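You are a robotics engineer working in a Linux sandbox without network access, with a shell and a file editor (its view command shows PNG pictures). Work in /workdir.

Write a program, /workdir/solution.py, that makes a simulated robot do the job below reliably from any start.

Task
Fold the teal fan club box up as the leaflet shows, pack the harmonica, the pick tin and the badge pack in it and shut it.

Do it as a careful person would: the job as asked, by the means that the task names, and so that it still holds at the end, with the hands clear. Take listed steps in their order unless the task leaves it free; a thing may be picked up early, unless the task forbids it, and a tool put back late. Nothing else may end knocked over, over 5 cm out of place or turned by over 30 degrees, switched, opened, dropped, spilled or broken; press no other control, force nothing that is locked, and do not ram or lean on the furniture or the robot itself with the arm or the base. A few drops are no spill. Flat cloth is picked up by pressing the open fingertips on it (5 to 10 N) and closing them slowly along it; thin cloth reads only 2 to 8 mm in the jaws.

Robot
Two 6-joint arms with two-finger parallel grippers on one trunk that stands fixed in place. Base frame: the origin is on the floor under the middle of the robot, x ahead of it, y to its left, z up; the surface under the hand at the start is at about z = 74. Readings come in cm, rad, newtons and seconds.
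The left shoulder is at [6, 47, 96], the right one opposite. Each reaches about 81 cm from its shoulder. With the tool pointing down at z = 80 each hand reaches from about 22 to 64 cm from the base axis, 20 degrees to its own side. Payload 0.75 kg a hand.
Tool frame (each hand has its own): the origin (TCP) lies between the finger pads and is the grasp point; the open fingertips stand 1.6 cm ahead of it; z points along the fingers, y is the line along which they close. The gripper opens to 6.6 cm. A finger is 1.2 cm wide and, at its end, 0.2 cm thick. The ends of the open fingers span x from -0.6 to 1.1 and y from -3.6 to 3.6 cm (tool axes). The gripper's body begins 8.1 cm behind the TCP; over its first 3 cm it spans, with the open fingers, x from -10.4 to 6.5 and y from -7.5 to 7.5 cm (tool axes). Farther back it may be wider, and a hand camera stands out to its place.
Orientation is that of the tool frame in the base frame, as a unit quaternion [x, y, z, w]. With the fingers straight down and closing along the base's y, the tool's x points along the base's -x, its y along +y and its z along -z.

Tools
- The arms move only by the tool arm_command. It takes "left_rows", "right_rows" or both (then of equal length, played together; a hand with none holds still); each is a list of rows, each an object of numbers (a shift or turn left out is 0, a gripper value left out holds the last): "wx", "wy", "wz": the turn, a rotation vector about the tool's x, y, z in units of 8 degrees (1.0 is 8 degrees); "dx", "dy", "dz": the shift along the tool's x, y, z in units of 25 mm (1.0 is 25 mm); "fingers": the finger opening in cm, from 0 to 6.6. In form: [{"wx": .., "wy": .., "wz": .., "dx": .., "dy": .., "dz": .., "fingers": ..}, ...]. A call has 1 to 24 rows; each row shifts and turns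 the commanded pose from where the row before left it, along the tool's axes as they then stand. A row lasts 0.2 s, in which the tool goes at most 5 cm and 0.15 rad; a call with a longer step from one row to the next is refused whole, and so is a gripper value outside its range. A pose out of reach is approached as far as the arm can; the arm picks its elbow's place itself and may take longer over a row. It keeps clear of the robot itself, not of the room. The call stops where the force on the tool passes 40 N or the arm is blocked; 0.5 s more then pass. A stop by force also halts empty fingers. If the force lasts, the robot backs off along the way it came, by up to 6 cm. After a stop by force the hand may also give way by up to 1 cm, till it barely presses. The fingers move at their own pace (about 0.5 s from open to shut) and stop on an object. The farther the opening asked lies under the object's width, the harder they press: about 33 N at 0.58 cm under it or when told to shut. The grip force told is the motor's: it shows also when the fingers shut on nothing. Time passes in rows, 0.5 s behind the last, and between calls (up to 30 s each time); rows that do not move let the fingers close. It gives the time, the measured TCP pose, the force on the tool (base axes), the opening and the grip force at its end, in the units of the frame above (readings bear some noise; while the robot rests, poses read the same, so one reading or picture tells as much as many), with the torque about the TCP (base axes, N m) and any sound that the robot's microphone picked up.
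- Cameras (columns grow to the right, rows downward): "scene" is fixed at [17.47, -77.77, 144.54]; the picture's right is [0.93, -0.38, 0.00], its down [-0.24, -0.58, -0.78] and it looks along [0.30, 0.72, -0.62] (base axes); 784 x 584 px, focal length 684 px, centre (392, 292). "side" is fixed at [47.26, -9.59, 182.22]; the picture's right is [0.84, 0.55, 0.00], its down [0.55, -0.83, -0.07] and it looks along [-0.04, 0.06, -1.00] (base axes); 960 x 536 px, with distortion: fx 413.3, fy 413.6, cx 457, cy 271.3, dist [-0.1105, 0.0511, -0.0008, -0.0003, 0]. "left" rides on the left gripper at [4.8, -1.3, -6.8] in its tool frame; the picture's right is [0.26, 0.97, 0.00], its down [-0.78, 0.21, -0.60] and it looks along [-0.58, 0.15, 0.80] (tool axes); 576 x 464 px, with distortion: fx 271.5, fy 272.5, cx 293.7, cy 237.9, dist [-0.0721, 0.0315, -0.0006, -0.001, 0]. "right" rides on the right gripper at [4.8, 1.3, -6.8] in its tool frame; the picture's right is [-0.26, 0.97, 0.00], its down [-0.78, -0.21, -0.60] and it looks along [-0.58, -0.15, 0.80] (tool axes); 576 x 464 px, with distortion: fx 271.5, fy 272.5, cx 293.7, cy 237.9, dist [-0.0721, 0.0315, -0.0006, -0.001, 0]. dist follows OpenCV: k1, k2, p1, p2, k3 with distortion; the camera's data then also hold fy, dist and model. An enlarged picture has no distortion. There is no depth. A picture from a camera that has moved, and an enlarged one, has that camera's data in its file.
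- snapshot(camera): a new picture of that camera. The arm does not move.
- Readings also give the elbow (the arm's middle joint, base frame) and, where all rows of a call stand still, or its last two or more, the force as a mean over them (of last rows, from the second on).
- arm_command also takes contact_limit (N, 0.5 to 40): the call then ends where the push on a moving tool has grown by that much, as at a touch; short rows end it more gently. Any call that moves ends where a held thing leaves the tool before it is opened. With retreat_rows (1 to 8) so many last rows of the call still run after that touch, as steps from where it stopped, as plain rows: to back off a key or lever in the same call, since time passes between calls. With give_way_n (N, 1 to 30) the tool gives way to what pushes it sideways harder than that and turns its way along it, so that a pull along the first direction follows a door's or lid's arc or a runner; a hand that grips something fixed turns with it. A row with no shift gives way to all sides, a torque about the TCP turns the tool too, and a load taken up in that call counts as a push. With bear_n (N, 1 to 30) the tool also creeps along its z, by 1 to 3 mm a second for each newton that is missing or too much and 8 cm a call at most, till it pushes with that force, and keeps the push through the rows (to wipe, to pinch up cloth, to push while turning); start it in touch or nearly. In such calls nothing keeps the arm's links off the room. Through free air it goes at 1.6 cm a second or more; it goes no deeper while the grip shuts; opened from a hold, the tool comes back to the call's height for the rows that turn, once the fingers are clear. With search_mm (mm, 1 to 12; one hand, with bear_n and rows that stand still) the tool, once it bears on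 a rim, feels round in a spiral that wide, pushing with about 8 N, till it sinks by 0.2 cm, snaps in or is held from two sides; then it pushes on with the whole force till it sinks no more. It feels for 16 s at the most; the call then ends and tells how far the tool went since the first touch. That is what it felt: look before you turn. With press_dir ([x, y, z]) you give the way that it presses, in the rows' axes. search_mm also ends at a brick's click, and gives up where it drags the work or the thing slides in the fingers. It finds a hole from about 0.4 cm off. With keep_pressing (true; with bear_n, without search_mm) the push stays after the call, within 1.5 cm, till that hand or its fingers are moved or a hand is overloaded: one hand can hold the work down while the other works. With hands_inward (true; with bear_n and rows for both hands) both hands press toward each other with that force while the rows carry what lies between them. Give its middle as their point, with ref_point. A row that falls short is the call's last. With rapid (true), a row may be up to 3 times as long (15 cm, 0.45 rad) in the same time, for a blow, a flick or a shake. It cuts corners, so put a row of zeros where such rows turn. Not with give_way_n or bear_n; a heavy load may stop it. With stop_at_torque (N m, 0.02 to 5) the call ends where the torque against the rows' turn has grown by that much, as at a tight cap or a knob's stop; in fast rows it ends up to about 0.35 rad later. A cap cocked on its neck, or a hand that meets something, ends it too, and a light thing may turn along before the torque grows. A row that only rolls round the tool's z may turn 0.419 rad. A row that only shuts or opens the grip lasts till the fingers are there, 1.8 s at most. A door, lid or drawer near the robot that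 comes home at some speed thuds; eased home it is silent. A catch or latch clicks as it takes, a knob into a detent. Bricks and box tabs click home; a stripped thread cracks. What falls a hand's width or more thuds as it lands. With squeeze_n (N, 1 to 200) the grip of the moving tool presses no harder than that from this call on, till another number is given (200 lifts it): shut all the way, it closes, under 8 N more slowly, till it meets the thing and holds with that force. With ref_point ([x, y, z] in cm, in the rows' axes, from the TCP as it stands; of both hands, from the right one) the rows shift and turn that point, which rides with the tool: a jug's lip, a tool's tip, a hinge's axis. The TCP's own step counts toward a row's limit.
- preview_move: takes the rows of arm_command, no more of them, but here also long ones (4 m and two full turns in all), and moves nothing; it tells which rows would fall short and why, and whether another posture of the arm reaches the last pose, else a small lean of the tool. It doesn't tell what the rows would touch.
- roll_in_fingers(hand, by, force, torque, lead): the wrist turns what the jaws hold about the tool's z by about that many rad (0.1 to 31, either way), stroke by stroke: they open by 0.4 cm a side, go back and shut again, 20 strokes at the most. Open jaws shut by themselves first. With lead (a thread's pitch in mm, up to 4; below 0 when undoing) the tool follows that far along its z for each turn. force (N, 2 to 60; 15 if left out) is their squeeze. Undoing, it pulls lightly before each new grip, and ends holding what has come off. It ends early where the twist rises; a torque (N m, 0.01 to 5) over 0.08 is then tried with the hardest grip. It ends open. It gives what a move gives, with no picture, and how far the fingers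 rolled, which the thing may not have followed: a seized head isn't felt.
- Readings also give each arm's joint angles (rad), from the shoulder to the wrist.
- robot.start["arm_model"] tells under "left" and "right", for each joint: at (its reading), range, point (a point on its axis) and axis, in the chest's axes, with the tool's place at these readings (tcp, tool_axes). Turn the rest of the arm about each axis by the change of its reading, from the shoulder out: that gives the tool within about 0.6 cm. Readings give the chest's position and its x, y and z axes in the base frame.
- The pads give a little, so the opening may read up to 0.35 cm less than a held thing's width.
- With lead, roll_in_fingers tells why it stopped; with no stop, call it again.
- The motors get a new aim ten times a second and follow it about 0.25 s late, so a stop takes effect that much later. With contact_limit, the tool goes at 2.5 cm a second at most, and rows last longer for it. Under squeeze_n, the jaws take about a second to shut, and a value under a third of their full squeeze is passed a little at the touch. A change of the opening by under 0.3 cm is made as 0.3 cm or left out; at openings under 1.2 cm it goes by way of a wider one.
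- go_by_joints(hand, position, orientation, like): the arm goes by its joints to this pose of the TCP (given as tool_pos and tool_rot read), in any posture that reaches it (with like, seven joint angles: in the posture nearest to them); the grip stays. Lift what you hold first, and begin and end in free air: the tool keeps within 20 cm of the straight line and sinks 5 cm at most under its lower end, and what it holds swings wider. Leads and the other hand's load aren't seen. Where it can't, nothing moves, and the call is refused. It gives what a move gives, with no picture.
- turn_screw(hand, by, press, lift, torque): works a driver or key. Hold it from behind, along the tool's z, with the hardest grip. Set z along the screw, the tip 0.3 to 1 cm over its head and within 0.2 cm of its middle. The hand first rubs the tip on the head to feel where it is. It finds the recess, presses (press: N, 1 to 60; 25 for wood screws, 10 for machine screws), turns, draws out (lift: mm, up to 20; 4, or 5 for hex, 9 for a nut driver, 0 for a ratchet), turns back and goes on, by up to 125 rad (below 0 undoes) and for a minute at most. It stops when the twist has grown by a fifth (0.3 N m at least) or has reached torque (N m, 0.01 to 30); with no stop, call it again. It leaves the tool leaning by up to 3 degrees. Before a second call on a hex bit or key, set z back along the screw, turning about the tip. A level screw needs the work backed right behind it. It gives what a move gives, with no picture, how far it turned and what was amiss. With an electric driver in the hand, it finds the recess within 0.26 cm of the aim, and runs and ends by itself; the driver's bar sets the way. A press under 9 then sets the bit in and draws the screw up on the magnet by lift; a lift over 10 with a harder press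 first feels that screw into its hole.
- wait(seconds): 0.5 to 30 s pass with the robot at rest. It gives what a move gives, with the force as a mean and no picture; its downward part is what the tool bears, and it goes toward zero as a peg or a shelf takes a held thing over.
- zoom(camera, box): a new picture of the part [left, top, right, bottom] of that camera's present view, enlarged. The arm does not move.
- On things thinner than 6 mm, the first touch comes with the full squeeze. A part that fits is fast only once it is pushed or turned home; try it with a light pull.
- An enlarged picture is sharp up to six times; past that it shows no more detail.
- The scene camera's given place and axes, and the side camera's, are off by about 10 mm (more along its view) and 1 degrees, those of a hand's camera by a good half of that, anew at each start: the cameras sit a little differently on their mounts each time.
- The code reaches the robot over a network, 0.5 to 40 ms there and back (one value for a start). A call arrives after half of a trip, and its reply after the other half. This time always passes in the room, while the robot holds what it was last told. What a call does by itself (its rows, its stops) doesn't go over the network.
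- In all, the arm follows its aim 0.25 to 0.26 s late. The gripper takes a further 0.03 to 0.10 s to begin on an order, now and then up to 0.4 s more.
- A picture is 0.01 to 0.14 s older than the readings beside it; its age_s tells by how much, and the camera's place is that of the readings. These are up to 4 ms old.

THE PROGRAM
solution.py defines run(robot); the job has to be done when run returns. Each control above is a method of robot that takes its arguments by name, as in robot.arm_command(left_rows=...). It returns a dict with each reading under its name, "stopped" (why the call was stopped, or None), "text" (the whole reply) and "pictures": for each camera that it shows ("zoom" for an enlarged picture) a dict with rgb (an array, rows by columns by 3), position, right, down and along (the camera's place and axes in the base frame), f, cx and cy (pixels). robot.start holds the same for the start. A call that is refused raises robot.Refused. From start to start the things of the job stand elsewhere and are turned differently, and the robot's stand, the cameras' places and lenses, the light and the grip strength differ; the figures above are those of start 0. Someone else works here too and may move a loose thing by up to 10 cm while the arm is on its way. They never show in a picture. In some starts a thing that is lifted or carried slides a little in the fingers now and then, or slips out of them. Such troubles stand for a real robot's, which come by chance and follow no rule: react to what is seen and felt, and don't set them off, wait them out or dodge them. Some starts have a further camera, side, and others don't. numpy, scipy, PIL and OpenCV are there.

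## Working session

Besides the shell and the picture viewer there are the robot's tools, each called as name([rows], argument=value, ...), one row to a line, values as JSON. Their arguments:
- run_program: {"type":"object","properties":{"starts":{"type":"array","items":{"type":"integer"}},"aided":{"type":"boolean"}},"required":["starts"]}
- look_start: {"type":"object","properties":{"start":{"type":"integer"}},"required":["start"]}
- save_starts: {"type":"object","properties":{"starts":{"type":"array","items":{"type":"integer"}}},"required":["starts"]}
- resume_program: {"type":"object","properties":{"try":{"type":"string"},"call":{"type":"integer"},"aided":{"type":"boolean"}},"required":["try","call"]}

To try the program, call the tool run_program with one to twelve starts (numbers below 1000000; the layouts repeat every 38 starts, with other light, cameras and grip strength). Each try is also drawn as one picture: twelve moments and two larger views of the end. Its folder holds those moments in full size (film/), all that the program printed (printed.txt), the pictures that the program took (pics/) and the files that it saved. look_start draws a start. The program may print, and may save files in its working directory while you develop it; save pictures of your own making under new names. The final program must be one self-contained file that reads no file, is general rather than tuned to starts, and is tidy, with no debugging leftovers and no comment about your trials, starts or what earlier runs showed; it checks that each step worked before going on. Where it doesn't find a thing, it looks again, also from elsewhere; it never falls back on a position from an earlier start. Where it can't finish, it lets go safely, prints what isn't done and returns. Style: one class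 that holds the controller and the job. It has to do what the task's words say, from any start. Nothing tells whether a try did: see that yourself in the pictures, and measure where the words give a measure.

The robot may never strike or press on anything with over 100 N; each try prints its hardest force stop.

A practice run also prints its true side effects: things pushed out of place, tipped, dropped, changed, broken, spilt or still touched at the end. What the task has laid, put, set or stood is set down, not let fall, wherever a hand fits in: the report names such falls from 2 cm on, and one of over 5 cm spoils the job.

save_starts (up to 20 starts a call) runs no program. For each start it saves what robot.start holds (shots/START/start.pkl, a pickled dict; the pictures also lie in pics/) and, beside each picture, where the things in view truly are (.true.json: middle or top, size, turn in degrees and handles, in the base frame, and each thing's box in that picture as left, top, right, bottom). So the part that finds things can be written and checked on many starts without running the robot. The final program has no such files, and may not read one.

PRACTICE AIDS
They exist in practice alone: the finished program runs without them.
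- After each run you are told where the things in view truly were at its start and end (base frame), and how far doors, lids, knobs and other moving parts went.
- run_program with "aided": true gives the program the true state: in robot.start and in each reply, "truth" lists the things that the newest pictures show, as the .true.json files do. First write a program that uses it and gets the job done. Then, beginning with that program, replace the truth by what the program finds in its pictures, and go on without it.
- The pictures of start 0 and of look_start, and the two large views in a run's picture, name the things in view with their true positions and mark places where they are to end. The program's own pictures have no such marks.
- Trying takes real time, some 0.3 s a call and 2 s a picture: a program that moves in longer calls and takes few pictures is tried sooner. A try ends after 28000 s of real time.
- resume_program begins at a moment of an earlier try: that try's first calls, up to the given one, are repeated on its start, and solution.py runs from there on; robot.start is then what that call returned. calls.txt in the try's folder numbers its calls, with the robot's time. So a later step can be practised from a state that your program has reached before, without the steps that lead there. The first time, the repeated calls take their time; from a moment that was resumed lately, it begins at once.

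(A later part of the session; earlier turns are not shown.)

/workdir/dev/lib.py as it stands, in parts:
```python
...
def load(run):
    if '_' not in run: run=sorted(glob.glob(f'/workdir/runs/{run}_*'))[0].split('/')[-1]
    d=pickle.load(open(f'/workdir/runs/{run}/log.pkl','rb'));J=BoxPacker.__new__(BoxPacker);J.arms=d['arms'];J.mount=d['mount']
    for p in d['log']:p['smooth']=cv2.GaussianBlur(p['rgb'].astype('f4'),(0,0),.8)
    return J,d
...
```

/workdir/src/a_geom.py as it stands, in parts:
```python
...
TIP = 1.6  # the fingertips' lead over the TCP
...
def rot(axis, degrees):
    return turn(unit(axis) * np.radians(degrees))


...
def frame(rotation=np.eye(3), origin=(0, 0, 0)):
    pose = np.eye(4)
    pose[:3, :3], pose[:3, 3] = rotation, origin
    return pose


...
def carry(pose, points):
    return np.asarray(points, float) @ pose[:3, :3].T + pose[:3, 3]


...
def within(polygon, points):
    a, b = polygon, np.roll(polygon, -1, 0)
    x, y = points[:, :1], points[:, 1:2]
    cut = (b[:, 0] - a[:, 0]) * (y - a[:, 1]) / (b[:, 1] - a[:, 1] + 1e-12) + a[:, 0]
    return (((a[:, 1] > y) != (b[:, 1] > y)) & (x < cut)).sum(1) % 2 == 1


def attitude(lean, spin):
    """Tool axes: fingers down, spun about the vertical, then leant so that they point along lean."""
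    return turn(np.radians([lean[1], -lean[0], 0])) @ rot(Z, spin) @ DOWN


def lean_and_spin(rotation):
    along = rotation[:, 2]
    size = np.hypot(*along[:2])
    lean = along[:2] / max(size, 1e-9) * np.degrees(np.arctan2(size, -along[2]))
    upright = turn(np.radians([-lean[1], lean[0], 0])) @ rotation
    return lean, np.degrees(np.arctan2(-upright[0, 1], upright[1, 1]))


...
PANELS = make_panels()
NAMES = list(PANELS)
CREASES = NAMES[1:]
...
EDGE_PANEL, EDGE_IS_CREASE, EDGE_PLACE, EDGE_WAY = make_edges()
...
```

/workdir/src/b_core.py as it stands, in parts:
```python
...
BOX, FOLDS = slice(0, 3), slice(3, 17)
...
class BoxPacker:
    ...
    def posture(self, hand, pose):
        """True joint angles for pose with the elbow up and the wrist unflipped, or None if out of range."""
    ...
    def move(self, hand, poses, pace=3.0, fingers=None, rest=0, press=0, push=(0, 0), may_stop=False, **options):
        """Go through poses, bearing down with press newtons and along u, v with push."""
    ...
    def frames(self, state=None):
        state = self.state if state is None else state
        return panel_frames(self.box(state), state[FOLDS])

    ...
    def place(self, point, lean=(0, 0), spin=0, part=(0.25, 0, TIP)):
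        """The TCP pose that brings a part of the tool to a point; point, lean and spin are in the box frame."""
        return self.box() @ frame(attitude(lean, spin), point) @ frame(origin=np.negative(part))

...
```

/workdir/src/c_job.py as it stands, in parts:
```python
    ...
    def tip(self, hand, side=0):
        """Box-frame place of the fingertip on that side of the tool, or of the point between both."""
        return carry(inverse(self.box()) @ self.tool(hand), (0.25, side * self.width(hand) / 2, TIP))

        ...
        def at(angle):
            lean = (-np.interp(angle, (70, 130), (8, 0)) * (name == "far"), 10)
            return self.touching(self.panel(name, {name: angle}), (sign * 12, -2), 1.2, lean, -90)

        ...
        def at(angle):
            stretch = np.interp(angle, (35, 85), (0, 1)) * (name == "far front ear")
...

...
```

```bash
cd /workdir; cat src/c_job.py
```

```text
    # ------------------------------------------------------------ looking

    def look(self, camera):
        """Correct the estimate by a new picture, also where the box has been shifted a little."""
        picture = self.snap(camera)
        for shift in (0, 1.2, 2.5):
            self.loosen_box(shift, 2.5 * shift)
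            if self.track(picture):
                return
        raise Hitch("the box is not as expected")

    def tip(self, hand, side=0):
        """Box-frame place of the fingertip on that side of the tool, or of the point between both."""
        return carry(inverse(self.box()) @ self.tool(hand), (0.25, side * self.width(hand) / 2, TIP))

    def park(self, hand):
        sign = 1 if hand == "left" else -1
        high = self.tool(hand)
        high[2, 3] = max(high[2, 3], TABLE + 16)
        self.move(hand, [high, frame(attitude((0, 0), -20 * sign), (30, 30 * sign, 100))])

    def hop(self, hand, pose, fingers=None, height=9):
        """Go to a pose by way of a height (of the fingertips) that is clear of the box."""
        way = [self.tool(hand), pose.copy()]
        if np.linalg.norm(way[0][:2, 3] - pose[:2, 3]) < 1 and abs(rotvec(way[0][:3, :3] @ pose[:3, :3].T)).max() < 0.1:
            way = []
        for point in way:
            point[2, 3] = max(point[2, 3], TABLE + height + TIP)
        self.move(hand, way + [pose], fingers=fingers, rest=1)

    def inspect(self, hand, spot, spin, lean=(0, 0), height=11):
        self.hop(hand, self.place((*spot, height), lean, spin))
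        return self.look(hand)

    def survey(self):
        """Find the blank, and learn each arm's errors by seeing it from several postures."""
        pictures = [self.label(name, self.robot.start["pictures"][name]) for name in self.fixed_cameras + list(HANDS)]
        self.locate_box(pictures, np.arange(-84, 85, 3))
        for picture in pictures:
            self.track(picture)
        for hand in HANDS:
            self.synchronise(hand)
        self.park("left")
        self.study("right", [(-6, -6, 88, (0, 0), 0), (-6, 4, 86, (15, 15), -60), (-4, -12, 84, (25, -10), 40),
                             (-8, -2, 84, (-10, 20), 110), (-4, -14, 88, (0, 0), 170), (-8, 6, 83, (0, 30), 60)])

    def study(self, hand, views):
        x, y = self.state[:2]
        for ahead, aside, z, lean, spin in views:
            self.move(hand, [frame(attitude(lean, spin), (np.clip(x + ahead, 30, 42), y + aside, z))], fingers=OPEN, rest=2)
            self.look(hand)
        self.sight_fingers(self.snap(hand))

    # ------------------------------------------------------------ holding and sliding the box

    def bear_on(self, hand, pose, press):
        """Come down onto the card with the tool at pose, and bear on it."""
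        self.move(hand, [frame(origin=0.6 * Z) @ pose], pace=1.5, rest=1)
        self.settle(hand, 0.15)
        self.pin(hand, pose, press)

    def lift_off(self, hand, height=8):
        pose = self.tool(hand)
        self.move(hand, [frame(origin=0.6 * Z) @ pose], pace=0.5)
        self.move(hand, [frame(origin=height * Z) @ pose])

    def slide_box(self, x, y, yaw=0, spot=(0, -3), lean=(0, 6), spin=90):
        """Press the open right fingertips on the floor and slide the box to a place."""
        goal = np.array([x, y, yaw])
        for attempt in range(8):
            self.hop("right", self.place((*spot, 7), lean, spin), OPEN)
            self.look("right")
            start = self.state[BOX].copy()
            if (abs(goal - start) < np.multiply((0.9, 0.9, 5), 1 + attempt / 3)).all():
                return
            hold = self.place((*spot, 0.25), lean, spin)
            self.bear_on("right", hold, 8)
            grasp, hold = inverse(self.box()) @ self.tool("right"), inverse(self.box()) @ hold
            shares = np.linspace(0, 1, 9)[1:, None] ** (1, 0.6 if y < start[1] else 1.6, 1)
            way = (goal - start)[:2] @ self.box()[:2, :2]
            self.move("right", [self.box(start + share * (goal - start)) @ hold for share in shares], 1.0,
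                      press=12, push=6 * way / max(1, np.linalg.norm(way)), rest=1, may_stop=True)
            moved = self.tool("right") @ inverse(grasp)
            self.state[BOX] = *moved[:2, 3], np.degrees(np.arctan2(moved[1, 0], moved[0, 0]))
            self.loosen_box(0.8, 3)
            self.lift_off("right", 4)
        raise Trouble("the box could not be slid into reach")

    # ------------------------------------------------------------ folding with one hand

    def astride(self, spot, out, spin, roll, width):
        """The pose with the inner fingertip on a spot; a positive roll lifts the finger that lies towards out."""
        inner = -np.sign(polar(spin + 90) @ out)
        part = (0.25, inner * (width / 2 + 0.25 * (roll > 0)), TIP)
        return self.place((*(spot - 0.25 * (roll > 0) * out), 0.17), roll * out, spin, part)

    def land_astride(self, spot, out, spin, tilt, opening):
        self.hop("right", frame(origin=4 * Z) @ self.astride(spot, out, spin, tilt, opening), opening)
        self.look("right")
        self.bear_on("right", self.astride(spot, out, spin, tilt, opening), 10)

    def pinch_and_roll(self, out, spin, span, angle, most, limit):
        """Shut the jaws on a panel's edge, roll about the inner fingertip and let go.  Gives the angle reached."""
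        inner = -np.sign(polar(spin + 90) @ out)
        opening, squeeze = (span - 0.5) * (angle < 4), 6 if angle < 25 else 12
        self.grip("right", opening, 7, squeeze_n=squeeze)
        self.note("closed")
        spot, width = self.tip("right", inner)[:2], self.width("right")
        if self.squeeze("right") < 2 or width < 0.12:
            return None
        angle = 82 if width < 1 else max(angle + 6, np.degrees(np.arccos(min(1, width / span))))
        roll = np.clip(limit - angle, 5, most)
        self.move("right", [self.astride(spot, out, spin, 0, width)], 0.8, press=18, push=-4 * out, may_stop=True)
        self.grip("right", opening, 2, squeeze_n=squeeze + 3)
        self.move("right", [self.astride(spot, out, spin, roll, width)], 0.8, press=18, push=-4 * out, may_stop=True)
        self.note("rolled")
        if self.squeeze("right") < 2 or self.width("right") < 0.12:
            angle = None
        spot, width = self.tip("right", inner)[:2] + 0.25 * out, self.width("right")
        wide = min(OPEN, max(width + 1, span * polar(springback((angle or 0) + roll))[0] + 1.5))
        self.move("right", [self.astride(spot, out, spin, roll / 2, width)], 1.2, press=10, may_stop=True)
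        self.move("right", [self.astride(spot, out, spin, max(0, roll / 2 - 4), wide), self.astride(spot, out, spin, 0, wide)],
                  1.2, wide, press=9, may_stop=True)
        self.note("rest")
        return angle and angle + roll

    def ratchet(self, name, crease, out, spin, span, goal, inset=1.1):
        """With the right hand alone, work a panel up off the table till it rests at goal degrees or more."""
        for tilt in (-2.2, -2.8, -1.7, -2.2, -3.4, -2.2, -1.2, -2.8, -2.2, -4):
            angle = self.fold(name)
            self.land_astride(crease - inset * out, out, spin, tilt * (angle < 4), min(OPEN, span + inset + 0.5))
            for most in (24, 48, 48, 48, 48)[int(angle >= 4):]:
                reached = self.pinch_and_roll(out, spin, span, angle, most, goal / 0.6 + 30)
                angle = springback(reached) if reached else angle
                if not reached or angle >= goal:
                    break
            self.grip("right", OPEN)
            self.loosen_box(1.2, 3)
            self.expect(name, angle, 14)
            self.lift_off("right")
            self.synchronise("right")
            self.inspect("right", crease - 4 * out, spin)
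            self.note("lifted")
            if self.doubt(name) < 4 and self.fold(name) > goal - 3:
                return
        raise Trouble(f"the {name} panel could not be raised")

    def raise_side(self, name):
        out = np.array([SIGN[name], 0.0])
        self.ratchet(name, 8.15 * out, out, 90, 5.0, 60)

    # ------------------------------------------------------------ folding with both hands

    def hold_down(self, hand, spot, lean, spin, opening=0, press=16):
        """Pin the box to the table with the fingertips."""
        self.hop(hand, self.place((*spot, 6), lean, spin), opening)
        self.look(hand)
        self.bear_on(hand, self.place((*spot, 0.25), lean, spin), press)

    def panel(self, name, angles):
        """A panel's frame within the box frame, with some fold angles changed."""
        state = self.state.copy()
        for crease, angle in angles.items():
            state[3 + CREASES.index(crease)] = angle
        return inverse(self.box()) @ self.frames(state)[NAMES.index(name)]

    def touching(self, panel, point, depth, lean, spin, finger=0, opening=0):
        """The pose in which the last depth cm of a finger (0: both, shut) touch a panel's outer face, the tip over point."""
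        normal = attitude(lean, spin).T @ panel[:3, 2]
        corners = np.array([(a * (0.5 + 0.37 * t), b, -t) for t in (0, depth) for a in (-1, 1)
                            for b in (np.multiply((0.1 * t, 0.2 + 0.44 * t), finger) if finger else
                                      np.multiply((-1, 1), 0.2 + 0.44 * t))])
        return self.place(carry(panel, (*point, -HALF - (corners @ normal).max())), lean, spin,
                          (0.25, finger * opening / 2, TIP))

    def measure(self, hand, names, views):
        """Look from one view (spot, spin, lean) after another till these folds have been seen."""
        for spot, spin, lean in views:
            self.hop(hand, self.place((*spot, 11), lean, spin), OPEN)
            self.look(hand)
            if max(map(self.doubt, names)) < 4:
                return True
        return False

    def set_side(self, name):
        """Bend a side over as far as its ears allow and hold it there, so that it springs back to upright."""
        sign = SIGN[name]

        def at(angle):
            lean = (-np.interp(angle, (70, 130), (8, 0)) * (name == "far"), 10)
            return self.touching(self.panel(name, {name: angle}), (sign * 12, -2), 1.2, lean, -90)

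        for last in (143, 147, 151):
            first = self.fold(name) - 16
            self.hop("right", frame(origin=7 * Z) @ at(first))
            self.look("right")
            self.grip("right", 0, 1)
            self.move("right", [at(first)], 1.5)
            self.move("right", [at(angle) for angle in np.linspace(first, last, 12)], 1.2, press=6, push=(-5 * sign, 0), may_stop=True)
            self.reading = self.robot.wait(seconds=8)
            self.note("pushed")
            self.move("right", [at(angle) for angle in np.linspace(last - 10, 70, 8)], 1.5)
            self.lift_off("right", 6)
            self.loosen_box(0.3, 1.5)
            self.expect(name, 80, 8)
            for end in ("front", "back"):
                self.expect(f"{name} {end} ear", -2, 4.5)
            seen = self.measure("right", [name], [((sign * 3, -3), -90, (0, 12)), ((0, -6), -90, (10 * sign, 12))])
            self.note("side")
            self.est()
            if seen and self.fold(name) > 78:
                return
        raise Trouble(f"the {name} side does not stay upright")

    def fold_ear(self, side, end):
        """Push an ear round with one fingertip, low down so that its side stays upright."""
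        name, sign, way, opening = f"{side} {end} ear", SIGN[side], SIGN[end], 3.4
        if end == "back":
            hand, tries, rest = "right", (141, 146, 150), 60
            views = [((sign * 5, -5), -90, (0, 12)), ((sign * 2, -3), -90, (10 * sign, 12))]
        else:
            hand, tries, rest = "left", (143, 147, 151), 52
            views = [((sign * 5, 13), 20, (15, -28)), ((sign * 3, 15), 90, (15, -28))]

        def at(angle):
            stretch = np.interp(angle, (35, 85), (0, 1)) * (name == "far front ear")
            return self.touching(self.panel(name, {name: angle}), (sign * (9.0 + stretch), way * 12.7), 2.5,
                                 (15 * stretch, -34 * way), -90 * way + sign * way * np.clip(angle - 100, 0, 33), sign * way, opening)

        for last in tries:
            first = self.fold(name)
            aside = 1.8 * self.box()[:3, :3] @ (polar(first) * (sign, way) @ [X, Y])
            self.hop(hand, frame(origin=8 * Z + aside) @ at(first), opening)
            self.look(hand)
            self.move(hand, [frame(origin=5 * Z + aside) @ at(first)], 1.5, rest=1)
            self.settle(hand, 0.2)
            self.move(hand, [frame(origin=aside) @ at(first)], 1.5, rest=1)
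            self.note("down", hand)
            self.move(hand, [at(angle) for angle in np.linspace(first, 40, 4)], 1.0, rest=1)
            self.note("third", hand)
            self.move(hand, [at(angle) for angle in np.linspace(40, 80, 4)[1:]], 1.0, rest=1)
            self.note("half", hand)
            self.move(hand, [at(angle) for angle in np.linspace(80, last, 6)[1:]], 1.0, rest=1)
            self.note("pushed", hand)
            self.reading = self.robot.wait(seconds=8)
            self.note("pushed", hand)
            self.move(hand, [at(angle) for angle in np.linspace(last, 45, 5)[1:]], 1.5)
            self.lift_off(hand, 7)
            self.loosen_box(0.3, 1.5)
            self.expect(name, 45, 22)
            self.expect(side, self.fold(side), 3)
            seen = self.measure(hand, [name], views)
            self.note("ear", hand)
            self.est()
            if seen and self.fold(name) > rest:
                return
        raise Trouble(f"the {name} does not stay folded in")

    def on_side(self, name, angle, v=-1.0, reach=2.7):
        """The pose in which the jaws lie along a side that stands at angle."""
        sign = SIGN[name]
        return self.place((sign * (8.15 + reach * polar(angle)[0]), v, reach * polar(angle)[1]), (sign * (angle - 90), 0), -90)

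    def straighten(self, name):
        """Pinch a side and bring it back upright."""
        angle = self.fold(name)
        self.hop("right", frame(origin=5 * Z) @ self.on_side(name, angle), 4)
        self.look("right")
        self.move("right", [self.on_side(name, angle)], 1.5, rest=1)
        self.settle("right")
        self.grip("right", 0, 6, squeeze_n=15)
        self.note("pinched")
        self.move("right", [self.on_side(name, 99)], 0.8, rest=2)
        self.note("tilted")
        self.grip("right", 3)
        self.lift_off("right", 7)
        self.note("straight")
        self.loosen_box(0.4, 1.5)
        self.expect(name, 81, 4)

    def jaw(self, v, w, lean, opening, side):
        """The left hand's pose, jaws across the front wall, with the inner (side -1) or outer fingertip at v, w."""
        return self.place((0, v, w), (0, -lean), 0, (0.25, side * opening / 2, TIP))

    def raise_front(self):
        """Take the inner wall by its faces and swing the front wall up with it."""
        def on_arc(front):
            return (8.66, 0) + 5.66 * polar(front) + 2.8 * polar(54)

        self.hold_down("right", (0, -3), (0, 25), -90, 0, 20)
        self.hop("left", self.jaw(*on_arc(0) + 8 * polar(54), 36, 0, 0), OPEN)
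        self.look("left")
        self.est()
        self.move("left", [self.jaw(*on_arc(0), 36, 0, 0)], 1.2, 5.4, 1)
        self.note("astride", "left")
        self.grip("left", 0, 6, squeeze_n=14)
        self.note("pinched", "left")
        self.move("left", [self.jaw(*on_arc(front), 36, 0, 0) for front in range(10, 61, 10)], 0.8, rest=1)
        self.note("lifted", "left")
        arc = [self.jaw(*(8.66, 0) + 4.0 * polar(angle), 36, OPEN, 1) for angle in range(15, 106, 10)]
        self.grip("left", 3, 1)
        self.move("left", [self.jaw(v, w, 36, OPEN, 1) for v, w in ((17.5, 4), (17, 1.4), (14.5, 0.8))], 1.2, OPEN)
        self.note("under", "left")
        self.move("left", arc, 1.0, rest=1)
        self.note("up", "left")
        self.move("left", arc[:1:-1] + [self.jaw(*(8.66, 0) + 16 * polar(42), 36, OPEN, 1)], 1.5)
        self.note("off", "left")
        self.lift_off("right", 4)
        self.expect("front", 45, 12)
        self.expect("inner", 32, 10)
        self.expect("top", 2, 2)
        for side in ("near", "far"):
            self.expect(side, self.fold(side) - 4, 6)
            self.expect(side + " front ear", 82, 4)
        self.measure("left", ["front", "inner"], [((-3, 19), 0, (15, -25)), ((3, 19), 90, (10, -25))])
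        self.est()

    def lock_front(self):
        """Roll the inner wall over the ears with one fingertip, while the other stays behind the front wall."""
        def spot(front, top, inner):
            return carry(self.panel("inner", {"front": front, "top": top, "inner": inner}), (0, 18.2, -HALF))[1:]

        def jaw(tip, lean, opening):
            return self.place((-4.2, *tip), (0, -lean), 180, (0.25, opening / 2, TIP))

        self.hold_down("right", (0, -5), (0, 25), -90, 0, 18)
        first = spot(*(self.fold(name) for name in ("front", "top", "inner")))
        self.hop("left", jaw(first + (3, 3), 42, 5.3), 5.3)
        self.look("left")
        self.est()
        self.move("left", [jaw(first + (1.5, 0), 42, 5.3)], 1.0, rest=1)
        self.settle("left", 0.15)
        for angles in ((60, 2, 35), (80, 3, 38), (87, 5, 46), (89, 10, 65), (90, 11, 85), (90, 11, 100), (90, 11, 116), (90, 22, 120), (90, 35, 120), (90, 47, 121), (90, 56, 121)):
            tip = spot(*angles)
            span = (9.2, 1.4) - tip
            lean, opening = np.clip(np.degrees(np.arctan2(-span[1], span[0])), 0, 42), min(5.3, np.linalg.norm(span))
            for _ in range(3):
                if self.move("left", [jaw(tip, lean, opening)], 0.6, opening, rest=2, squeeze_n=200, press=3 * (sum(angles) > 180), may_stop=True):
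                    break
            self.note(f"B {angles} {self.tip('left', 1)[1:]} {self.tip('left', -1)[1:]}", "left")
        self.move("left", [jaw((7.75, 1.5), 0, 1.2)], 0.6, 1.2, rest=2, may_stop=True)
        self.note("pinched", "left")
        for name, angle in (("front", 90), ("top", 52), ("inner", 122), ("near", 87), ("far", 87), ("near front ear", 90), ("far front ear", 90)):
            self.expect(name, angle, 2)
        self.loosen_box(0.2, 0.6)
        self.lift_off("right", 9)
        self.checkpoint("pinched")
        self.press_ridge()

    def press_ridge(self):
        def at(w):
            return self.place((5.8, 8.25, w), (-12, 15), -75)

        self.hop("right", at(10), OPEN, 10)
        self.look("right")
        self.est()
        self.grip("right", 0, 1)
        self.move("right", [at(6.2)], 1.5, rest=1)
        self.settle("right")
        self.note("over")
        for press in (6, 12, 18, 24):
            self.move("right", [at(5.2)], 0.5, rest=2, press=press, may_stop=True)
            self.note(f"press {press}")
        self.grip("left", 0, 4, squeeze_n=12)
        self.note("squeezed", "left")
        self.grip("left", 3)
        self.note("opened", "left")
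        self.lift_off("right", 5)
        self.note("off")
```

```bash
cd /workdir; cat dev/build.py dev/harness.py dev/mock.py dev/pr.sh dev/e15.py dev/show.py; ls runs | tail -8; ls runs/053_start2
```

```text
import sys,glob,base64,zlib
# build.py exp.py [checkpoint.pkl]  |  build.py final
src=''.join(open(f).read() for f in sorted(glob.glob('/workdir/src/*.py')))
if sys.argv[1]!='final':
    saved=base64.b64encode(zlib.compress(open(sys.argv[2],'rb').read())).decode() if len(sys.argv)>2 else None
    src+=open('/workdir/dev/harness.py').read()+f'SAVED={saved!r}\n'+open(sys.argv[1]).read()
compile(src,'s','exec');open('/workdir/solution.py','w').write(src)

import pickle, base64, zlib, traceback, time
np.set_printoptions(precision=2, suppress=True, linewidth=220)
SHORT = {'right side':'near','left side':'far','right front ear':'near front ear','left front ear':'far front ear','right back ear':'near back ear','left back ear':'far back ear','front wall':'front','wall top':'top','inner wall':'inner','back wall':'back','lid':'lid','lid flap':'flap','right lid wing':'near wing','left lid wing':'far wing'}
class Proxy:
    def __init__(s, robot, n0=0):
        s.r, s.start, s.Refused, s.n, s.truth, s.fresh = robot, robot.start, robot.Refused, n0, {}, {}
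        s.take(robot.start)
    def take(s, r):
        if 'truth' in r:
            s.fresh = {}
            for o in r['truth']:
                n = o['name'].replace('teal fan club box', '').strip() or 'box'
                s.truth[SHORT.get(n, n)] = s.fresh[SHORT.get(n, n)] = o
    def __getattr__(s, name):
        def f(**k):
            s.n += 1
            r = getattr(s.r, name)(**k); s.take(r)
            if r.get('stopped'): print('   STOPPED call', s.n, r['stopped'])
            for l in r['text'].split('\n'):
                if any(w in l.lower() for w in ('sound', 'click', 'thud', 'hear', 'short', 'crack')): print('   NOTE call', s.n, l[:200])
            return r
        return f
class Dev(BoxPacker):
    def __init__(s, robot, saved=None):
        s.log, s.moves = [], []
        if saved:
            s.__dict__.update(pickle.loads(zlib.decompress(base64.b64decode(saved)))); s.robot = Proxy(robot, s.n0)
            s.__dict__.setdefault('holding', dict.fromkeys(HANDS)); s.__dict__.setdefault('shown', 0)
            if 'slack' not in s.__dict__: s.slack={h:np.zeros(6) for h in HANDS}; s.learnt={h:np.zeros((2,6)) for h in HANDS}
        else:
            BoxPacker.__init__(s, Proxy(robot))
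    def checkpoint(s, name):
        s.n0 = s.robot.n
        d = {k: v for k, v in s.__dict__.items() if k not in ('robot', 'log', 'moves')}
        d['reading'] = {k: v for k, v in s.reading.items() if k not in ('pictures', 'truth')}
        pickle.dump(d, open(f'ck_{name}.pkl', 'wb')); print('== checkpoint', name, 'call', s.n0, 't', s.reading['time'])
    def play(s, rows, **o):
        ok = BoxPacker.play(s, rows, **o)
        for h in rows: s.moves.append((s.robot.n, h, s.aim[h].copy(), s.slack[h].copy(), s.read_joints(h), s.read_pose(h), s.command[h].copy(), s.reading[h+'_ft_force']+s.reading[h+'_ft_torque']))
        return ok
    def snap(s, name):
        p = BoxPacker.snap(s, name); p['call'] = s.robot.n
        s.log.append(dict({k: v for k, v in p.items() if k != 'smooth'}, state=s.state.copy(), cover=s.cover.copy(), truth=dict(s.robot.fresh), reading={k: v for k, v in s.reading.items() if k not in ('pictures', 'truth', 'text')}))
        return p
    def track(s, p, *a, **k):
        n = BoxPacker.track(s, p, *a, **k)
        if s.log and s.log[-1].get('call') == p.get('call'): s.log[-1].update(after=s.state.copy(), n=n)
        return n
    def tr(s, tag=''):
        t = s.robot.fresh; b = t.get('box')
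        print('  ', tag, 'call', s.robot.n, 'true', b and (b['centre'], wrap(b['yaw']+180), b['tilt']), {k: round(t[k]['now']) for k in CREASES if k in t and abs(t[k]['now']) >= .5}, 'est', s.state[BOX])
    def cheat(s):
        for k in CREASES:
            if k in s.robot.fresh: s.state[3+CREASES.index(k)] = s.robot.fresh[k]['now']
    def say(s, hand, tag='', point=(0, 0, TIP)):
        T = s.tool(hand); A = s.forward(hand, s.aim[hand]+s.joint_errors(hand))[0]; I = inverse(s.box())
        print('  ', tag, hand, 'aim', carry(I@A, point), 'is', carry(I@T, point), 'F', np.array(s.reading[hand+'_ft_force'])@s.box()[:3,:3], 'w', s.reading[hand+'_grip_width'], s.reading[hand+'_grasp_force'])
    def peek(s, tag, hand='right', part=(0.25, 0, TIP), cam='scene'):
        s.snap(cam); t = s.robot.fresh; b = t.get('box'); T = s.tool(hand); A = s.forward(hand, s.aim[hand]+s.joint_errors(hand))[0]; I = inverse(s.box())
        print(' ', tag, s.robot.n, b and (*b['centre'], wrap(b['yaw']+180), b['tilt']), {k: round(t[k]['now'],1) for k in CREASES if k in t and abs(t[k]['now']) >= .7}, 'aim', carry(I@A, part), 'is', carry(I@T, part), 'F', (np.array(s.reading[hand+'_ft_force'])@s.box()[:3,:3]).round(0), 'w', s.reading[hand+'_grip_width'], s.reading[hand+'_grasp_force'])
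    def dump(s):
        pickle.dump(dict(log=s.log, moves=s.moves, arms=s.arms, mount=s.mount), open('log.pkl', 'wb'))
def run(robot):
    j = Dev(robot, SAVED)
    try: experiment(j)
    except Exception: print(traceback.format_exc())
    j.dump(); print('\n' * 3000)
def note(s, tag, hand='right'):
    if 'truth' in s.reading or s.robot.truth:
        s.snap(getattr(s, 'notecam', 'scene')); t = s.robot.fresh; b = t.get('box')
    else: t = {}; b = None
    A = s.forward(hand, s.aim[hand]+s.joint_errors(hand))[0]; I = inverse(s.box())
    print(' ', tag, s.robot.n, b and (*b['centre'], wrap(b['yaw']+180), b['tilt']), {k: round(t[k]['now'],1) for k in CREASES if k in t and abs(t[k]['now']) >= 1.5}, 'aim', carry(I@A, (.25,0,TIP)), 'is', s.tip(hand), 'F', (np.array(s.reading[hand+'_ft_force'])@s.box()[:3,:3]).round(0), 'w', s.width(hand), s.squeeze(hand))
Dev.note = note
def est(s): print('   est', s.state[BOX], {k: round(s.fold(k),1) for k in CREASES if abs(s.fold(k)) > 1.5})
Dev.est = est
# kinematic dry run of solution.py: mock.py START [true box x y yaw]
import sys,pickle,os,io,contextlib,json
import numpy as np
G={};exec(open('/workdir/solution.py').read(),G);globals().update({k:v for k,v in G.items() if not k.startswith('__')})
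os.makedirs('/tmp/mock',exist_ok=True);os.chdir('/tmp/mock')
from scipy.spatial import cKDTree
def cub(x,y,z):
    g=[np.linspace(a,b,int(abs(b-a)/1.)+2) for a,b in(x,y,z)];p=np.stack(np.meshgrid(*g),-1).reshape(-1,3)
    return p[np.any([(p[:,k]==g[k][0])|(p[:,k]==g[k][-1]) for k in range(3)],0)]
BODY=np.vstack([cub((-3,3),(-7.5,7.5),(-8.1,-11)),cub((-10.4,-3),(-2.5,2.5),(-8.1,-13)),cub((3,6.5),(-3,3),(-6,-10)),cub((-3,3),(-3,3),(-11,-22))])
def hull(w):
    f=[(0.3+a*(.5+.37*t),sg*(w/2+b*(.2+.44*t)),TIP-t) for t in np.arange(0,8,1.) for a in(-1,0,1) for b in(0,1) for sg in(-1,1)]
    return np.vstack([BODY,f])
CARD=[]
for k,n in enumerate(NAMES):
    g=np.stack(np.meshgrid(np.arange(-14,14,.5),np.arange(-35,20,.5)),-1).reshape(-1,2);g=np.vstack([g[within(PANELS[n][3],g)],EDGE_PLACE[EDGE_PANEL==k,:2]]);CARD.append(np.c_[g,0*g[:,0]])
JOB=[]
_i=G['Dev'].__init__
def init(s,*a): JOB.append(s);_i(s,*a)
G['Dev'].__init__=init
G['Dev'].squeeze=lambda s,h:5
G['Dev'].width=lambda s,h:max(.3,s.reading[h+'_grip_width'])
G['Dev'].note=lambda s,t,h='right':setattr(m,'tag',t)
def _track(s,p,*a,**k):
    for n in CREASES:
        if s.doubt(n)>4: s.expect(n,getattr(s,'mockrest',{}).get(n,s.fold(n)+22*('ear' in n)+4*(n in SIGN)),1)
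    return 100
G['Dev'].track=_track
class Mock:
    Refused=RuntimeError
    def __init__(s,d):
        d['truth']=[dict(name=n,now=60) for n in CREASES]
        s.start=d;s.J=BoxPacker(s);s.q={h:s.J.read_joints(h) for h in HANDS};s.c={h:s.J.read_pose(h) for h in HANDS};s.w={h:6.6 for h in HANDS};s.t=0;s.n=0
        if SAVED:
            v=pickle.loads(zlib.decompress(base64.b64decode(SAVED)));s.c=dict(v['command']);s.q=dict(v['aim']);s.w={h:v['reading'][h+'_grip_width'] for h in HANDS};s.n=v['n0']
    def reply(s):
        s.n+=1;r=dict(s.start,time=s.t,text='',stopped=None);r.pop('truth',0)
        for h in HANDS:
            q=s.q[h]-s.J.softness(h,s.q[h]).mean(0);T=s.J.forward(h,q)[0]
            r.update({h+'_tool_pos':T[:3,3],h+'_tool_rot':Rotation.from_matrix(T[:3,:3]).as_quat(),h+'_joint angles':np.insert(q,2,0),h+'_grip_width':s.w[h]})
        return r
    def arm_command(s,left_rows=None,right_rows=None,**k):
        R=dict(left=left_rows,right=right_rows);n=max(len(r or[]) for r in R.values());assert n<=24;worst=[99,99,99,99,99];C=cKDTree(np.vstack([carry(f,c) for f,c in zip(JOB[0].frames(),CARD)]))
        for i in range(n):
            for h in HANDS:
                if R[h]:
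                    r=R[h][i];x=np.r_[[r.get(a,0)*2.5 for a in('dx','dy','dz')],[np.radians(r.get(a,0)*8) for a in('wx','wy','wz')]]
                    assert np.linalg.norm(x[:3])<=5 and np.linalg.norm(x[3:])<=.15
                    s.c[h]=s.c[h]@twist(x);q=s.J.solve(h,s.c[h],s.q[h]);s.w[h]=r.get('fingers',s.w[h])
                    if q is None:print('MOCK unreachable',s.n+1,h)
                    else:s.q[h]=q
            T={h:s.J.forward(h,s.q[h]-s.J.softness(h,s.q[h]).mean(0)+JOB[0].joint_errors(h))[0] for h in HANDS};P={h:carry(T[h],hull(s.w[h])) for h in HANDS};A=np.vstack(list(P.values()));B=np.vstack([p[:len(BODY)] for p in P.values()])
            worst=np.minimum(worst,[cKDTree(P['left']).query(P['right'],distance_upper_bound=6)[0].min(),np.hypot(np.maximum(A[:,0]-18.5,0),np.maximum(A[:,2]-83,0)).min(),B[:,2].min()-74,C.query(B,distance_upper_bound=6)[0].min(),np.r_[A[A[:,1]>7,2],99].min()-76.9])
        bad=np.where(worst<[2.3,1.2,1.2,1.2,1.2],worst.round(1),9);new=(bad!=getattr(s,'bad',9)).any() and (bad<9).any();s.bad=bad
        if new:print('MOCK call',s.n+1,'after',getattr(s,'tag',''),'hands/stand/table/card/items',worst)
        s.t+=.5+.2*n;return s.reply()
    def go_by_joints(s,hand,position,orientation,like=None):
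        s.c[hand]=frame(Rotation.from_quat(orientation).as_matrix(),position);s.q[hand]=s.J.solve(hand,s.c[hand],s.q[hand]);return s.reply()
    def snapshot(s,camera):
        s.n+=1;p=s.start['pictures'][camera];return dict(text='',stopped=None,pictures={camera:dict(p,rgb=p['rgb']*0)})
    def wait(s,seconds):return s.reply()
m=Mock(pickle.load(open(f'/workdir/shots/{sys.argv[1]}/start.pkl','rb')));buf=io.StringIO()
G['MOCK']=True;G['STIFFNESS']=G['STIFFNESS']*1e6
with contextlib.redirect_stdout(buf):run(m)
o=buf.getvalue();i=o.find('Traceback')
print('\n'.join(l for l in o.split('\n') if l.startswith('MOCK') or 'checkpoint' in l));print(o[i:].strip()[-900:] if i>=0 else 'ok',m.n,round(m.t))
#!/bin/bash
# print the newest run's output; $2: regex of fold names to hide
n=$(ls /workdir/runs | tail -1 | cut -c1-3)
for d in /workdir/runs/${n}_*; do echo "#### $d"; grep -v '^$' $d/printed.txt | tail -n ${1:-80} | sed 's/np.float64//g' | sed -E "s/'(${2:-zz})': [-0-9.()]*,? ?//g; s/ front ear/FE/g; s/ back ear/BE/g; s/'//g; s/ +/ /g" | cut -c1-220; done; date
def experiment(j):
    j.lock_front()
    j.park('right');j.lift_off('left');j.park('left');j.note('done')
    j.checkpoint('locked')
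import sys;sys.path.insert(0,'/workdir/dev')
from lib import *
# show.py RUN calls... : logged pictures (scene ones cropped round the box), suffix d draws the estimate
J,d=load(sys.argv[1]);ims=[]
for a in sys.argv[2:]:
    p=min(d['log'],key=lambda p:abs(p['call']-int(a.rstrip('d'))))
    im=draw(J,p,p.get('after',p['state'])) if a.endswith('d') else (255*(p['rgb'][...,::-1]/255.)**.7).astype('u1')
    if p['camera'] in('scene','side'):
        c=project(p,J.camera(p,p['state']),carry(J.box(p['state']),[[0,0,4]]))[0];h=100 if p['camera']=='scene' else 70
        im=cv2.warpAffine(im,np.array([[232/h,0,288-232/h*c[0]],[0,232/h,232-232/h*c[1]]]),(576,464),flags=cv2.INTER_CUBIC)
    im=cv2.resize(im,(576,464));cv2.putText(im,f"{p['call']} {p['camera']}",(4,16),0,.6,(0,255,255),1);ims.append(im)
n=2 if len(ims)<5 else 3
while len(ims)%n:ims.append(ims[0]*0)
W=np.vstack([np.hstack(ims[i:i+n]) for i in range(0,len(ims),n)])
cv2.imwrite('/tmp/a.png',W if n==2 else cv2.resize(W,None,fx=.8,fy=.8,interpolation=cv2.INTER_AREA))
046_start2
047_start2
048_start2
049_start2
050_start2
051_start2
052_start2
053_start2
calls.txt
ck_locked.pkl
film
film.png
log.pkl
pics
printed.txt
solution.py
```

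View /workdir/start0/pics/000_scene.png

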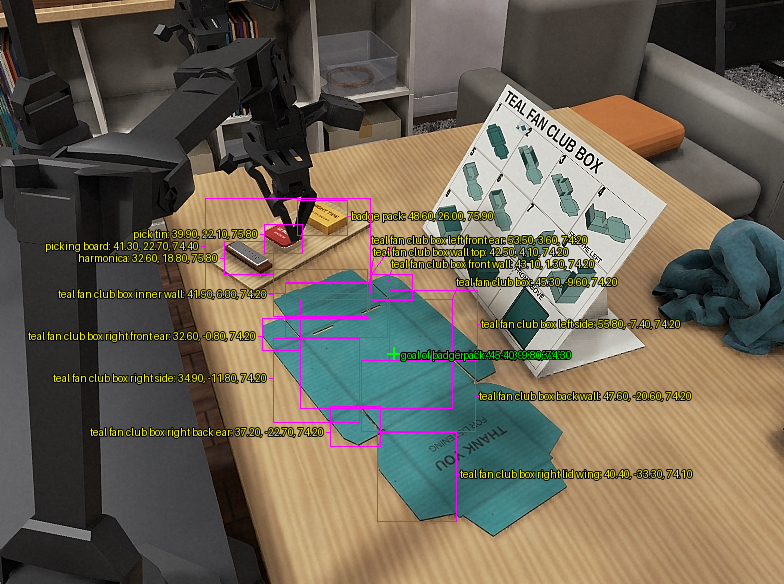

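```bash
cd /workdir; python3 - <<'E'
s=open('src/c_job.py').read()
s=s.replace("return self.place((-4.2, *tip), (0, -lean), 180, (0.25, opening / 2, TIP))","return self.place((2.5, *tip), (0, -lean), 0, (0.25, -opening / 2, TIP))")
s=s.replace("{self.tip('left', 1)[1:]} {self.tip('left', -1)[1:]}","{self.tip('left', -1)[1:]} {self.tip('left', 1)[1:]}")
s=s.replace("return self.place((5.8, 8.25, w), (-12, 15), -75)","return self.place((-6, 8.25, w), (22, 22), SPIN)")
open('src/c_job.py','w').write(s)
E
for sp in -90 -45 0 45 90 135 180 -135; do cp dev/e15.py /tmp/e.py; echo "SPIN=$sp" >> /tmp/e.py; python3 dev/build.py /tmp/e.py runs/050_start2/ck_front.pkl; echo "== $sp"; python3 dev/mock.py 2 | cut -c1-150 | tail -9; done
```

```text
== -90
  File "<string>", line 1209, in run
  File "<string>", line 1223, in experiment
  File "<string>", line 1122, in lock_front
  File "<string>", line 1128, in press_ridge
  File "<string>", line 803, in hop
  File "<string>", line 531, in move
  File "<string>", line 520, in rows_for
  File "<string>", line 496, in trace
Hitch: the right hand cannot reach [29.  -2.6 85.6] 456 34
== -45
MOCK call 459 after pinched hands/stand/table/card/items [ 1.37  5.8   9.    3.47 22.1 ]
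MOCK call 460 after pinched hands/stand/table/card/items [ 1.01  1.89  9.    3.47 22.1 ]
MOCK call 461 after pinched hands/stand/table/card/items [ 0.79  2.49  9.    3.47 22.1 ]
MOCK call 462 after pinched hands/stand/table/card/items [ 0.9   2.05  9.    3.47 22.1 ]
MOCK call 463 after over hands/stand/table/card/items [ 0.66  1.31  9.    3.47 22.1 ]
MOCK call 470 after opened hands/stand/table/card/items [ 1.18  3.79  9.    3.47 22.1 ]
MOCK call 471 after off hands/stand/table/card/items [ 1.77  8.06  9.    3.47 22.1 ]
== checkpoint locked call 474 t 57.2
ok 474 57
== 0
MOCK call 460 after pinched hands/stand/table/card/items [ 0.28  2.56  9.    3.47 22.1 ]
MOCK call 462 after pinched hands/stand/table/card/items [ 0.37  2.69  9.    3.47 22.1 ]
MOCK call 463 after over hands/stand/table/card/items [ 0.29  2.3   8.44  3.47 22.1 ]
MOCK call 464 after press 6 hands/stand/table/card/items [ 0.42  2.3   8.44  3.47 22.1 ]
MOCK call 469 after opened hands/stand/table/card/items [ 0.29  2.44  8.78  3.47 22.1 ]
MOCK call 470 after opened hands/stand/table/card/items [ 0.23  3.6   9.    3.47 22.1 ]
MOCK call 471 after off hands/stand/table/card/items [ 0.45  7.19  9.    3.47 22.1 ]
== checkpoint locked call 474 t 58.400000000000006
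ok 474 58
== 45
MOCK call 457 after pinched hands/stand/table/card/items [ 0.05  5.23  9.    3.47 22.1 ]
MOCK call 459 after pinched hands/stand/table/card/items [ 1.01  5.23  9.    3.47 22.1 ]
MOCK call 461 after pinched hands/stand/table/card/items [ 0.76  2.78  9.    3.47 22.1 ]
MOCK call 462 after pinched hands/stand/table/card/items [ 0.86  2.47  9.    3.47 22.1 ]
MOCK call 463 after over hands/stand/table/card/items [ 0.67  2.06  8.59  3.47 22.1 ]
MOCK call 470 after opened hands/stand/table/card/items [ 1.09  3.46  9.    3.47 22.1 ]
MOCK call 471 after off hands/stand/table/card/items [ 1.68  7.19  9.    3.47 22.1 ]
== checkpoint locked call 474 t 59.6
ok 474 60
== 90
MOCK call 462 after pinched hands/stand/table/card/items [ 1.61  2.49  9.    3.47 22.1 ]
MOCK call 463 after pinched hands/stand/table/card/items [ 1.8   2.03  9.    3.47 22.1 ]
MOCK call 464 after over hands/stand/table/card/items [ 1.74  1.18  8.44  3.47 22.1 ]
MOCK call 465 after press 6 hands/stand/table/card/items [ 1.76  1.18  8.44  3.47 22.1 ]
MOCK call 470 after opened hands/stand/table/card/items [ 1.74  1.45  8.78  3.47 22.1 ]
MOCK call 471 after opened hands/stand/table/card/items [ 1.77  3.84  9.    3.47 22.1 ]
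MOCK call 472 after off hands/stand/table/card/items [ 1.92  8.11  9.    3.47 22.1 ]
== checkpoint locked call 475 t 61.5
ok 475 62
== 135
MOCK call 461 after pinched hands/stand/table/card/items [ 0.92  1.72  9.    3.47 22.1 ]
MOCK call 462 after pinched hands/stand/table/card/items [ 0.73  2.33  9.    3.47 22.1 ]
MOCK call 463 after pinched hands/stand/table/card/items [ 0.86  1.88  9.    3.47 22.1 ]
MOCK call 464 after over hands/stand/table/card/items [ 0.58  1.03  9.    3.47 22.1 ]
MOCK call 470 after opened hands/stand/table/card/items [ 0.66  1.3   9.    3.47 22.1 ]
MOCK call 471 after opened hands/stand/table/card/items [ 1.13  3.7   9.    3.47 22.1 ]
MOCK call 472 after off hands/stand/table/card/items [ 1.72  8.02  9.    3.47 22.1 ]
== checkpoint locked call 475 t 63.9
ok 475 64
== 180
MOCK call 460 after pinched hands/stand/table/card/items [ 1.68  4.7   9.    3.47 22.1 ]
MOCK call 461 after pinched hands/stand/table/card/items [ 1.59  0.67  9.    3.47 22.1 ]
MOCK call 462 after pinched hands/stand/table/card/items [ 1.54  1.22  9.    3.47 22.1 ]
MOCK call 463 after pinched hands/stand/table/card/items [ 1.65  0.81  9.    3.47 22.1 ]
MOCK call 464 after over hands/stand/table/card/items [ 0.92  0.    8.81  3.47 22.1 ]
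MOCK call 470 after opened hands/stand/table/card/items [ 1.2   0.15  9.    3.47 22.1 ]
MOCK call 471 after opened hands/stand/table/card/items [ 1.67  2.69  9.    3.47 22.1 ]
== checkpoint locked call 475 t 66.10000000000001
ok 475 66
== -135
MOCK call 460 after pinched hands/stand/table/card/items [ 1.36  3.97  9.    3.47 22.1 ]
MOCK call 461 after pinched hands/stand/table/card/items [ 0.9   0.    8.99  3.47 22.1 ]
MOCK call 462 after pinched hands/stand/table/card/items [ 0.72  0.49  9.    3.47 22.1 ]
MOCK call 463 after pinched hands/stand/table/card/items [ 0.82  0.12  9.    3.47 22.1 ]
MOCK call 464 after over hands/stand/table/card/items [ 0.59  0.    8.12  3.47 22.1 ]
MOCK call 471 after opened hands/stand/table/card/items [ 1.13  1.99  9.    3.47 22.1 ]
MOCK call 472 after off hands/stand/table/card/items [ 1.76  6.42  9.    3.47 22.1 ]
== checkpoint locked call 476 t 69.0
ok 476 69
```

```bash
cd /workdir; cat dev/lib.py; cat > dev/clear.py <<'E'
import sys,pickle,os,base64,zlib,itertools
import numpy as np
from scipy.spatial import cKDTree
G={};exec(''.join(open('/workdir/src/'+f).read() for f in sorted(os.listdir('/workdir/src')) if f.endswith('.py')),G);globals().update({k:v for k,v in G.items() if not k.startswith('__')})
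def cub(x,y,z):
    g=[np.linspace(a,b,int(abs(b-a)/1.)+2) for a,b in(x,y,z)];p=np.stack(np.meshgrid(*g),-1).reshape(-1,3)
    return p[np.any([(p[:,k]==g[k][0])|(p[:,k]==g[k][-1]) for k in range(3)],0)]
BODY=np.vstack([cub((-3,3),(-7.5,7.5),(-8.1,-11)),cub((-10.4,-3),(-2.5,2.5),(-8.1,-13)),cub((3,6.5),(-3,3),(-6,-10)),cub((-3,3),(-3,3),(-11,-22))])
def hull(w):
    f=[(0.3+a*(.5+.37*t),sg*(w/2+b*(.2+.44*t)),TIP-t) for t in np.arange(0,8,1.) for a in(-1,0,1) for b in(0,1) for sg in(-1,1)]
    return np.vstack([BODY,f])
CARD=[]
for k,n in enumerate(NAMES):
    g=np.stack(np.meshgrid(np.arange(-14,14,.5),np.arange(-35,20,.5)),-1).reshape(-1,2);g=np.vstack([g[within(PANELS[n][3],g)],EDGE_PLACE[EDGE_PANEL==k,:2]]);CARD.append(np.c_[g,0*g[:,0]])
class R: pass
def job(start=2):
    r=R();r.start=pickle.load(open(f'/workdir/shots/{start}/start.pkl','rb'));return BoxPacker(r)
def setf(J,**k):
    for n,a in k.items(): J.state[3+CREASES.index(n.replace('_',' '))]=a
def card(J): return cKDTree(np.vstack([carry(f,c) for f,c in zip(J.frames(),CARD)]))
def stand(P): return np.hypot(np.maximum(P[:,0]-18.5,0),np.maximum(P[:,2]-83,0)).min()
E
cat > /tmp/s.py <<'E'
import sys;sys.path.insert(0,'/workdir/dev')
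from clear import *
J=job();J.state[BOX]=35,-10,0
setf(J,near=88,far=88,front=90,top=55,inner=120,near_front_ear=90,far_front_ear=90,near_back_ear=82,far_back_ear=82)
C=card(J);L=[];Rr=[]
for u in(-5,-3,-1,1,3):
  for l in(-15,0,10,20):
    T=J.place((u,8.3,1.4),(l,0),0);P=carry(T,hull(1.2))
    if J.posture('left',T) is not None and stand(P)>2 and C.query(P[:len(BODY)])[0].min()>1.8:L.append(((u,l),cKDTree(P)))
for u in(-6,6):
  for a in(-30,-15,0,15,30):
    for b in(15,30,42):
      for s in range(-180,180,30):
        T=J.place((u,8.8,5.2),(a,b),s);P=carry(T,hull(0));H=frame(origin=4*Z)@T
        if J.posture('right',T) is not None and J.posture('right',H) is not None and stand(P)>2 and C.query(P[:len(BODY)])[0].min()>2:Rr.append(((u,a,b,s),P))
print([l[0] for l in L],len(Rr))
o=sorted([(round(t.query(P)[0].min(),1),l,r) for l,t in L for r,P in Rr],reverse=True)
for x in o[:25]:print(x)
print([x for x in o if x[1][1]==0][:12])
E
python3 /tmp/s.py
```

```text
import pickle,json,types,time,sys,glob
exec(''.join(open(f).read() for f in sorted(glob.glob('/workdir/src/*.py'))))
np.set_printoptions(precision=2,suppress=True,linewidth=220)
def load(run):
    if '_' not in run: run=sorted(glob.glob(f'/workdir/runs/{run}_*'))[0].split('/')[-1]
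    d=pickle.load(open(f'/workdir/runs/{run}/log.pkl','rb'));J=BoxPacker.__new__(BoxPacker);J.arms=d['arms'];J.mount=d['mount']
    for p in d['log']:p['smooth']=cv2.GaussianBlur(p['rgb'].astype('f4'),(0,0),.8)
    return J,d
def draw(J,pic,state,col=(0,0,255),im=None):
    if im is None: im=(255*(pic['rgb'][...,::-1]/255.)**.7).astype('u1').copy()
    F=J.frames(state);i,l,px,n=visible_edges(pic,J.camera(pic,state),F)
    for p in px:cv2.circle(im,tuple((p*16).round().astype(int)),14,col,-1,cv2.LINE_AA,4)
    return im
[(-5, -15), (-5, 0), (-5, 10), (-5, 20), (-3, -15), (-3, 0), (-3, 10), (-3, 20), (-1, 0), (-1, 10), (1, 0), (1, 10), (3, 0), (3, 10)] 229
(np.float64(4.3), (-5, 20), (6, -30, 42, -120))
(np.float64(4.1), (-5, 20), (6, -30, 30, 120))
(np.float64(3.7), (-5, 20), (6, -30, 30, -60))
(np.float64(3.6), (-5, 20), (6, -30, 42, -60))
(np.float64(3.6), (-5, 20), (6, -30, 30, 90))
(np.float64(3.6), (-5, 20), (6, -30, 30, -90))
(np.float64(3.4), (-5, 20), (6, -30, 30, 60))
(np.float64(3.3), (-5, 20), (6, -30, 30, -120))
(np.float64(2.9), (-3, 20), (6, -30, 42, -120))
(np.float64(2.8), (-5, 10), (6, -30, 42, -120))
(np.float64(2.7), (-5, 20), (6, -30, 30, 30))
(np.float64(2.7), (-5, 20), (6, -30, 30, 0))
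(np.float64(2.3), (-3, 20), (6, -30, 30, 120))
(np.float64(2.3), (-5, 20), (6, -30, 30, -30))
(np.float64(1.9), (-3, 20), (6, -30, 30, 60))
(np.float64(1.9), (-3, 20), (6, -30, 30, -60))
(np.float64(1.9), (-5, 20), (6, -30, 30, 150))
(np.float64(1.9), (-5, 10), (6, -30, 30, 120))
(np.float64(1.9), (-5, 10), (6, -30, 30, -60))
(np.float64(1.8), (-3, 20), (6, -30, 30, 90))
(np.float64(1.8), (-3, 20), (6, -30, 30, -90))
(np.float64(1.8), (-3, 20), (6, -30, 30, -120))
(np.float64(1.8), (-5, 20), (6, -15, 42, -120))
(np.float64(1.8), (-5, 20), (6, -30, 30, -180))
(np.float64(1.7), (-3, 20), (6, -30, 42, -60))
[(np.float64(1.4), (3, 0), (-6, 15, 15, 90)), (np.float64(1.4), (3, 0), (-6, 15, 15, -90)), (np.float64(1.2), (-5, 0), (6, -30, 42, -120)), (np.float64(0.6), (3, 0), (-6, 15, 30, 60)), (np.float64(0.6), (3, 0), (-6, 15, 15, -30)), (np.float64(0.6), (-5, 0), (6, -30, 30, 150)), (np.float64(0.6), (-5, 0), (6, -30, 30, 60)), (np.float64(0.6), (-5, 0), (6, -30, 30, -90)), (np.float64(0.5), (3, 0), (-6, 15, 15, -60)), (np.float64(0.5), (-5, 0), (6, -15, 42, -120)), (np.float64(0.5), (-5, 0), (6, -30, 30, 90)), (np.float64(0.5), (-5, 0), (6, -30, 30, -120))]
```

```bash
cd /workdir; python3 - <<'E'
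s=open('src/c_job.py').read()
s=s.replace("return self.place((2.5, *tip), (0, -lean), 0, (0.25, -opening / 2, TIP))","return self.place((-3.9, *tip), *lean_and_spin(rot(X, -lean) @ attitude((20, 0), 0)), (0.25, -opening / 2, TIP + 0.1))")
s=s.replace("return self.place((-6, 8.25, w), (22, 22), SPIN)","return self.place((5.8, 8.6, w), (-28, 30), -90)")
s=s.replace("self.move(\"right\", [at(6.2)], 1.5, rest=1)","self.move(\"right\", [at(6.3)], 1.5, rest=1)")
s=s.replace("self.move(\"right\", [at(5.2)], 0.5, rest=2, press=press, may_stop=True)","self.move(\"right\", [at(5.1)], 0.5, rest=2, press=press, may_stop=True)")
open('src/c_job.py','w').write(s)
E
python3 dev/build.py dev/e15.py runs/050_start2/ck_front.pkl;  python3 dev/mock.py 2 | cut -c1-150 | tail -29
```

```text
MOCK call 440 after  hands/stand/table/card/items [99.    3.42  4.68  3.55  1.04]
Traceback (most recent call last):
  File "<string>", line 1209, in run
  File "<string>", line 1223, in experiment
  File "<string>", line 1112, in lock_front
  File "<string>", line 531, in move
  File "<string>", line 520, in rows_for
  File "<string>", line 496, in trace
Hitch: the left hand cannot reach [31.2  5.  82.2] 442 13
```

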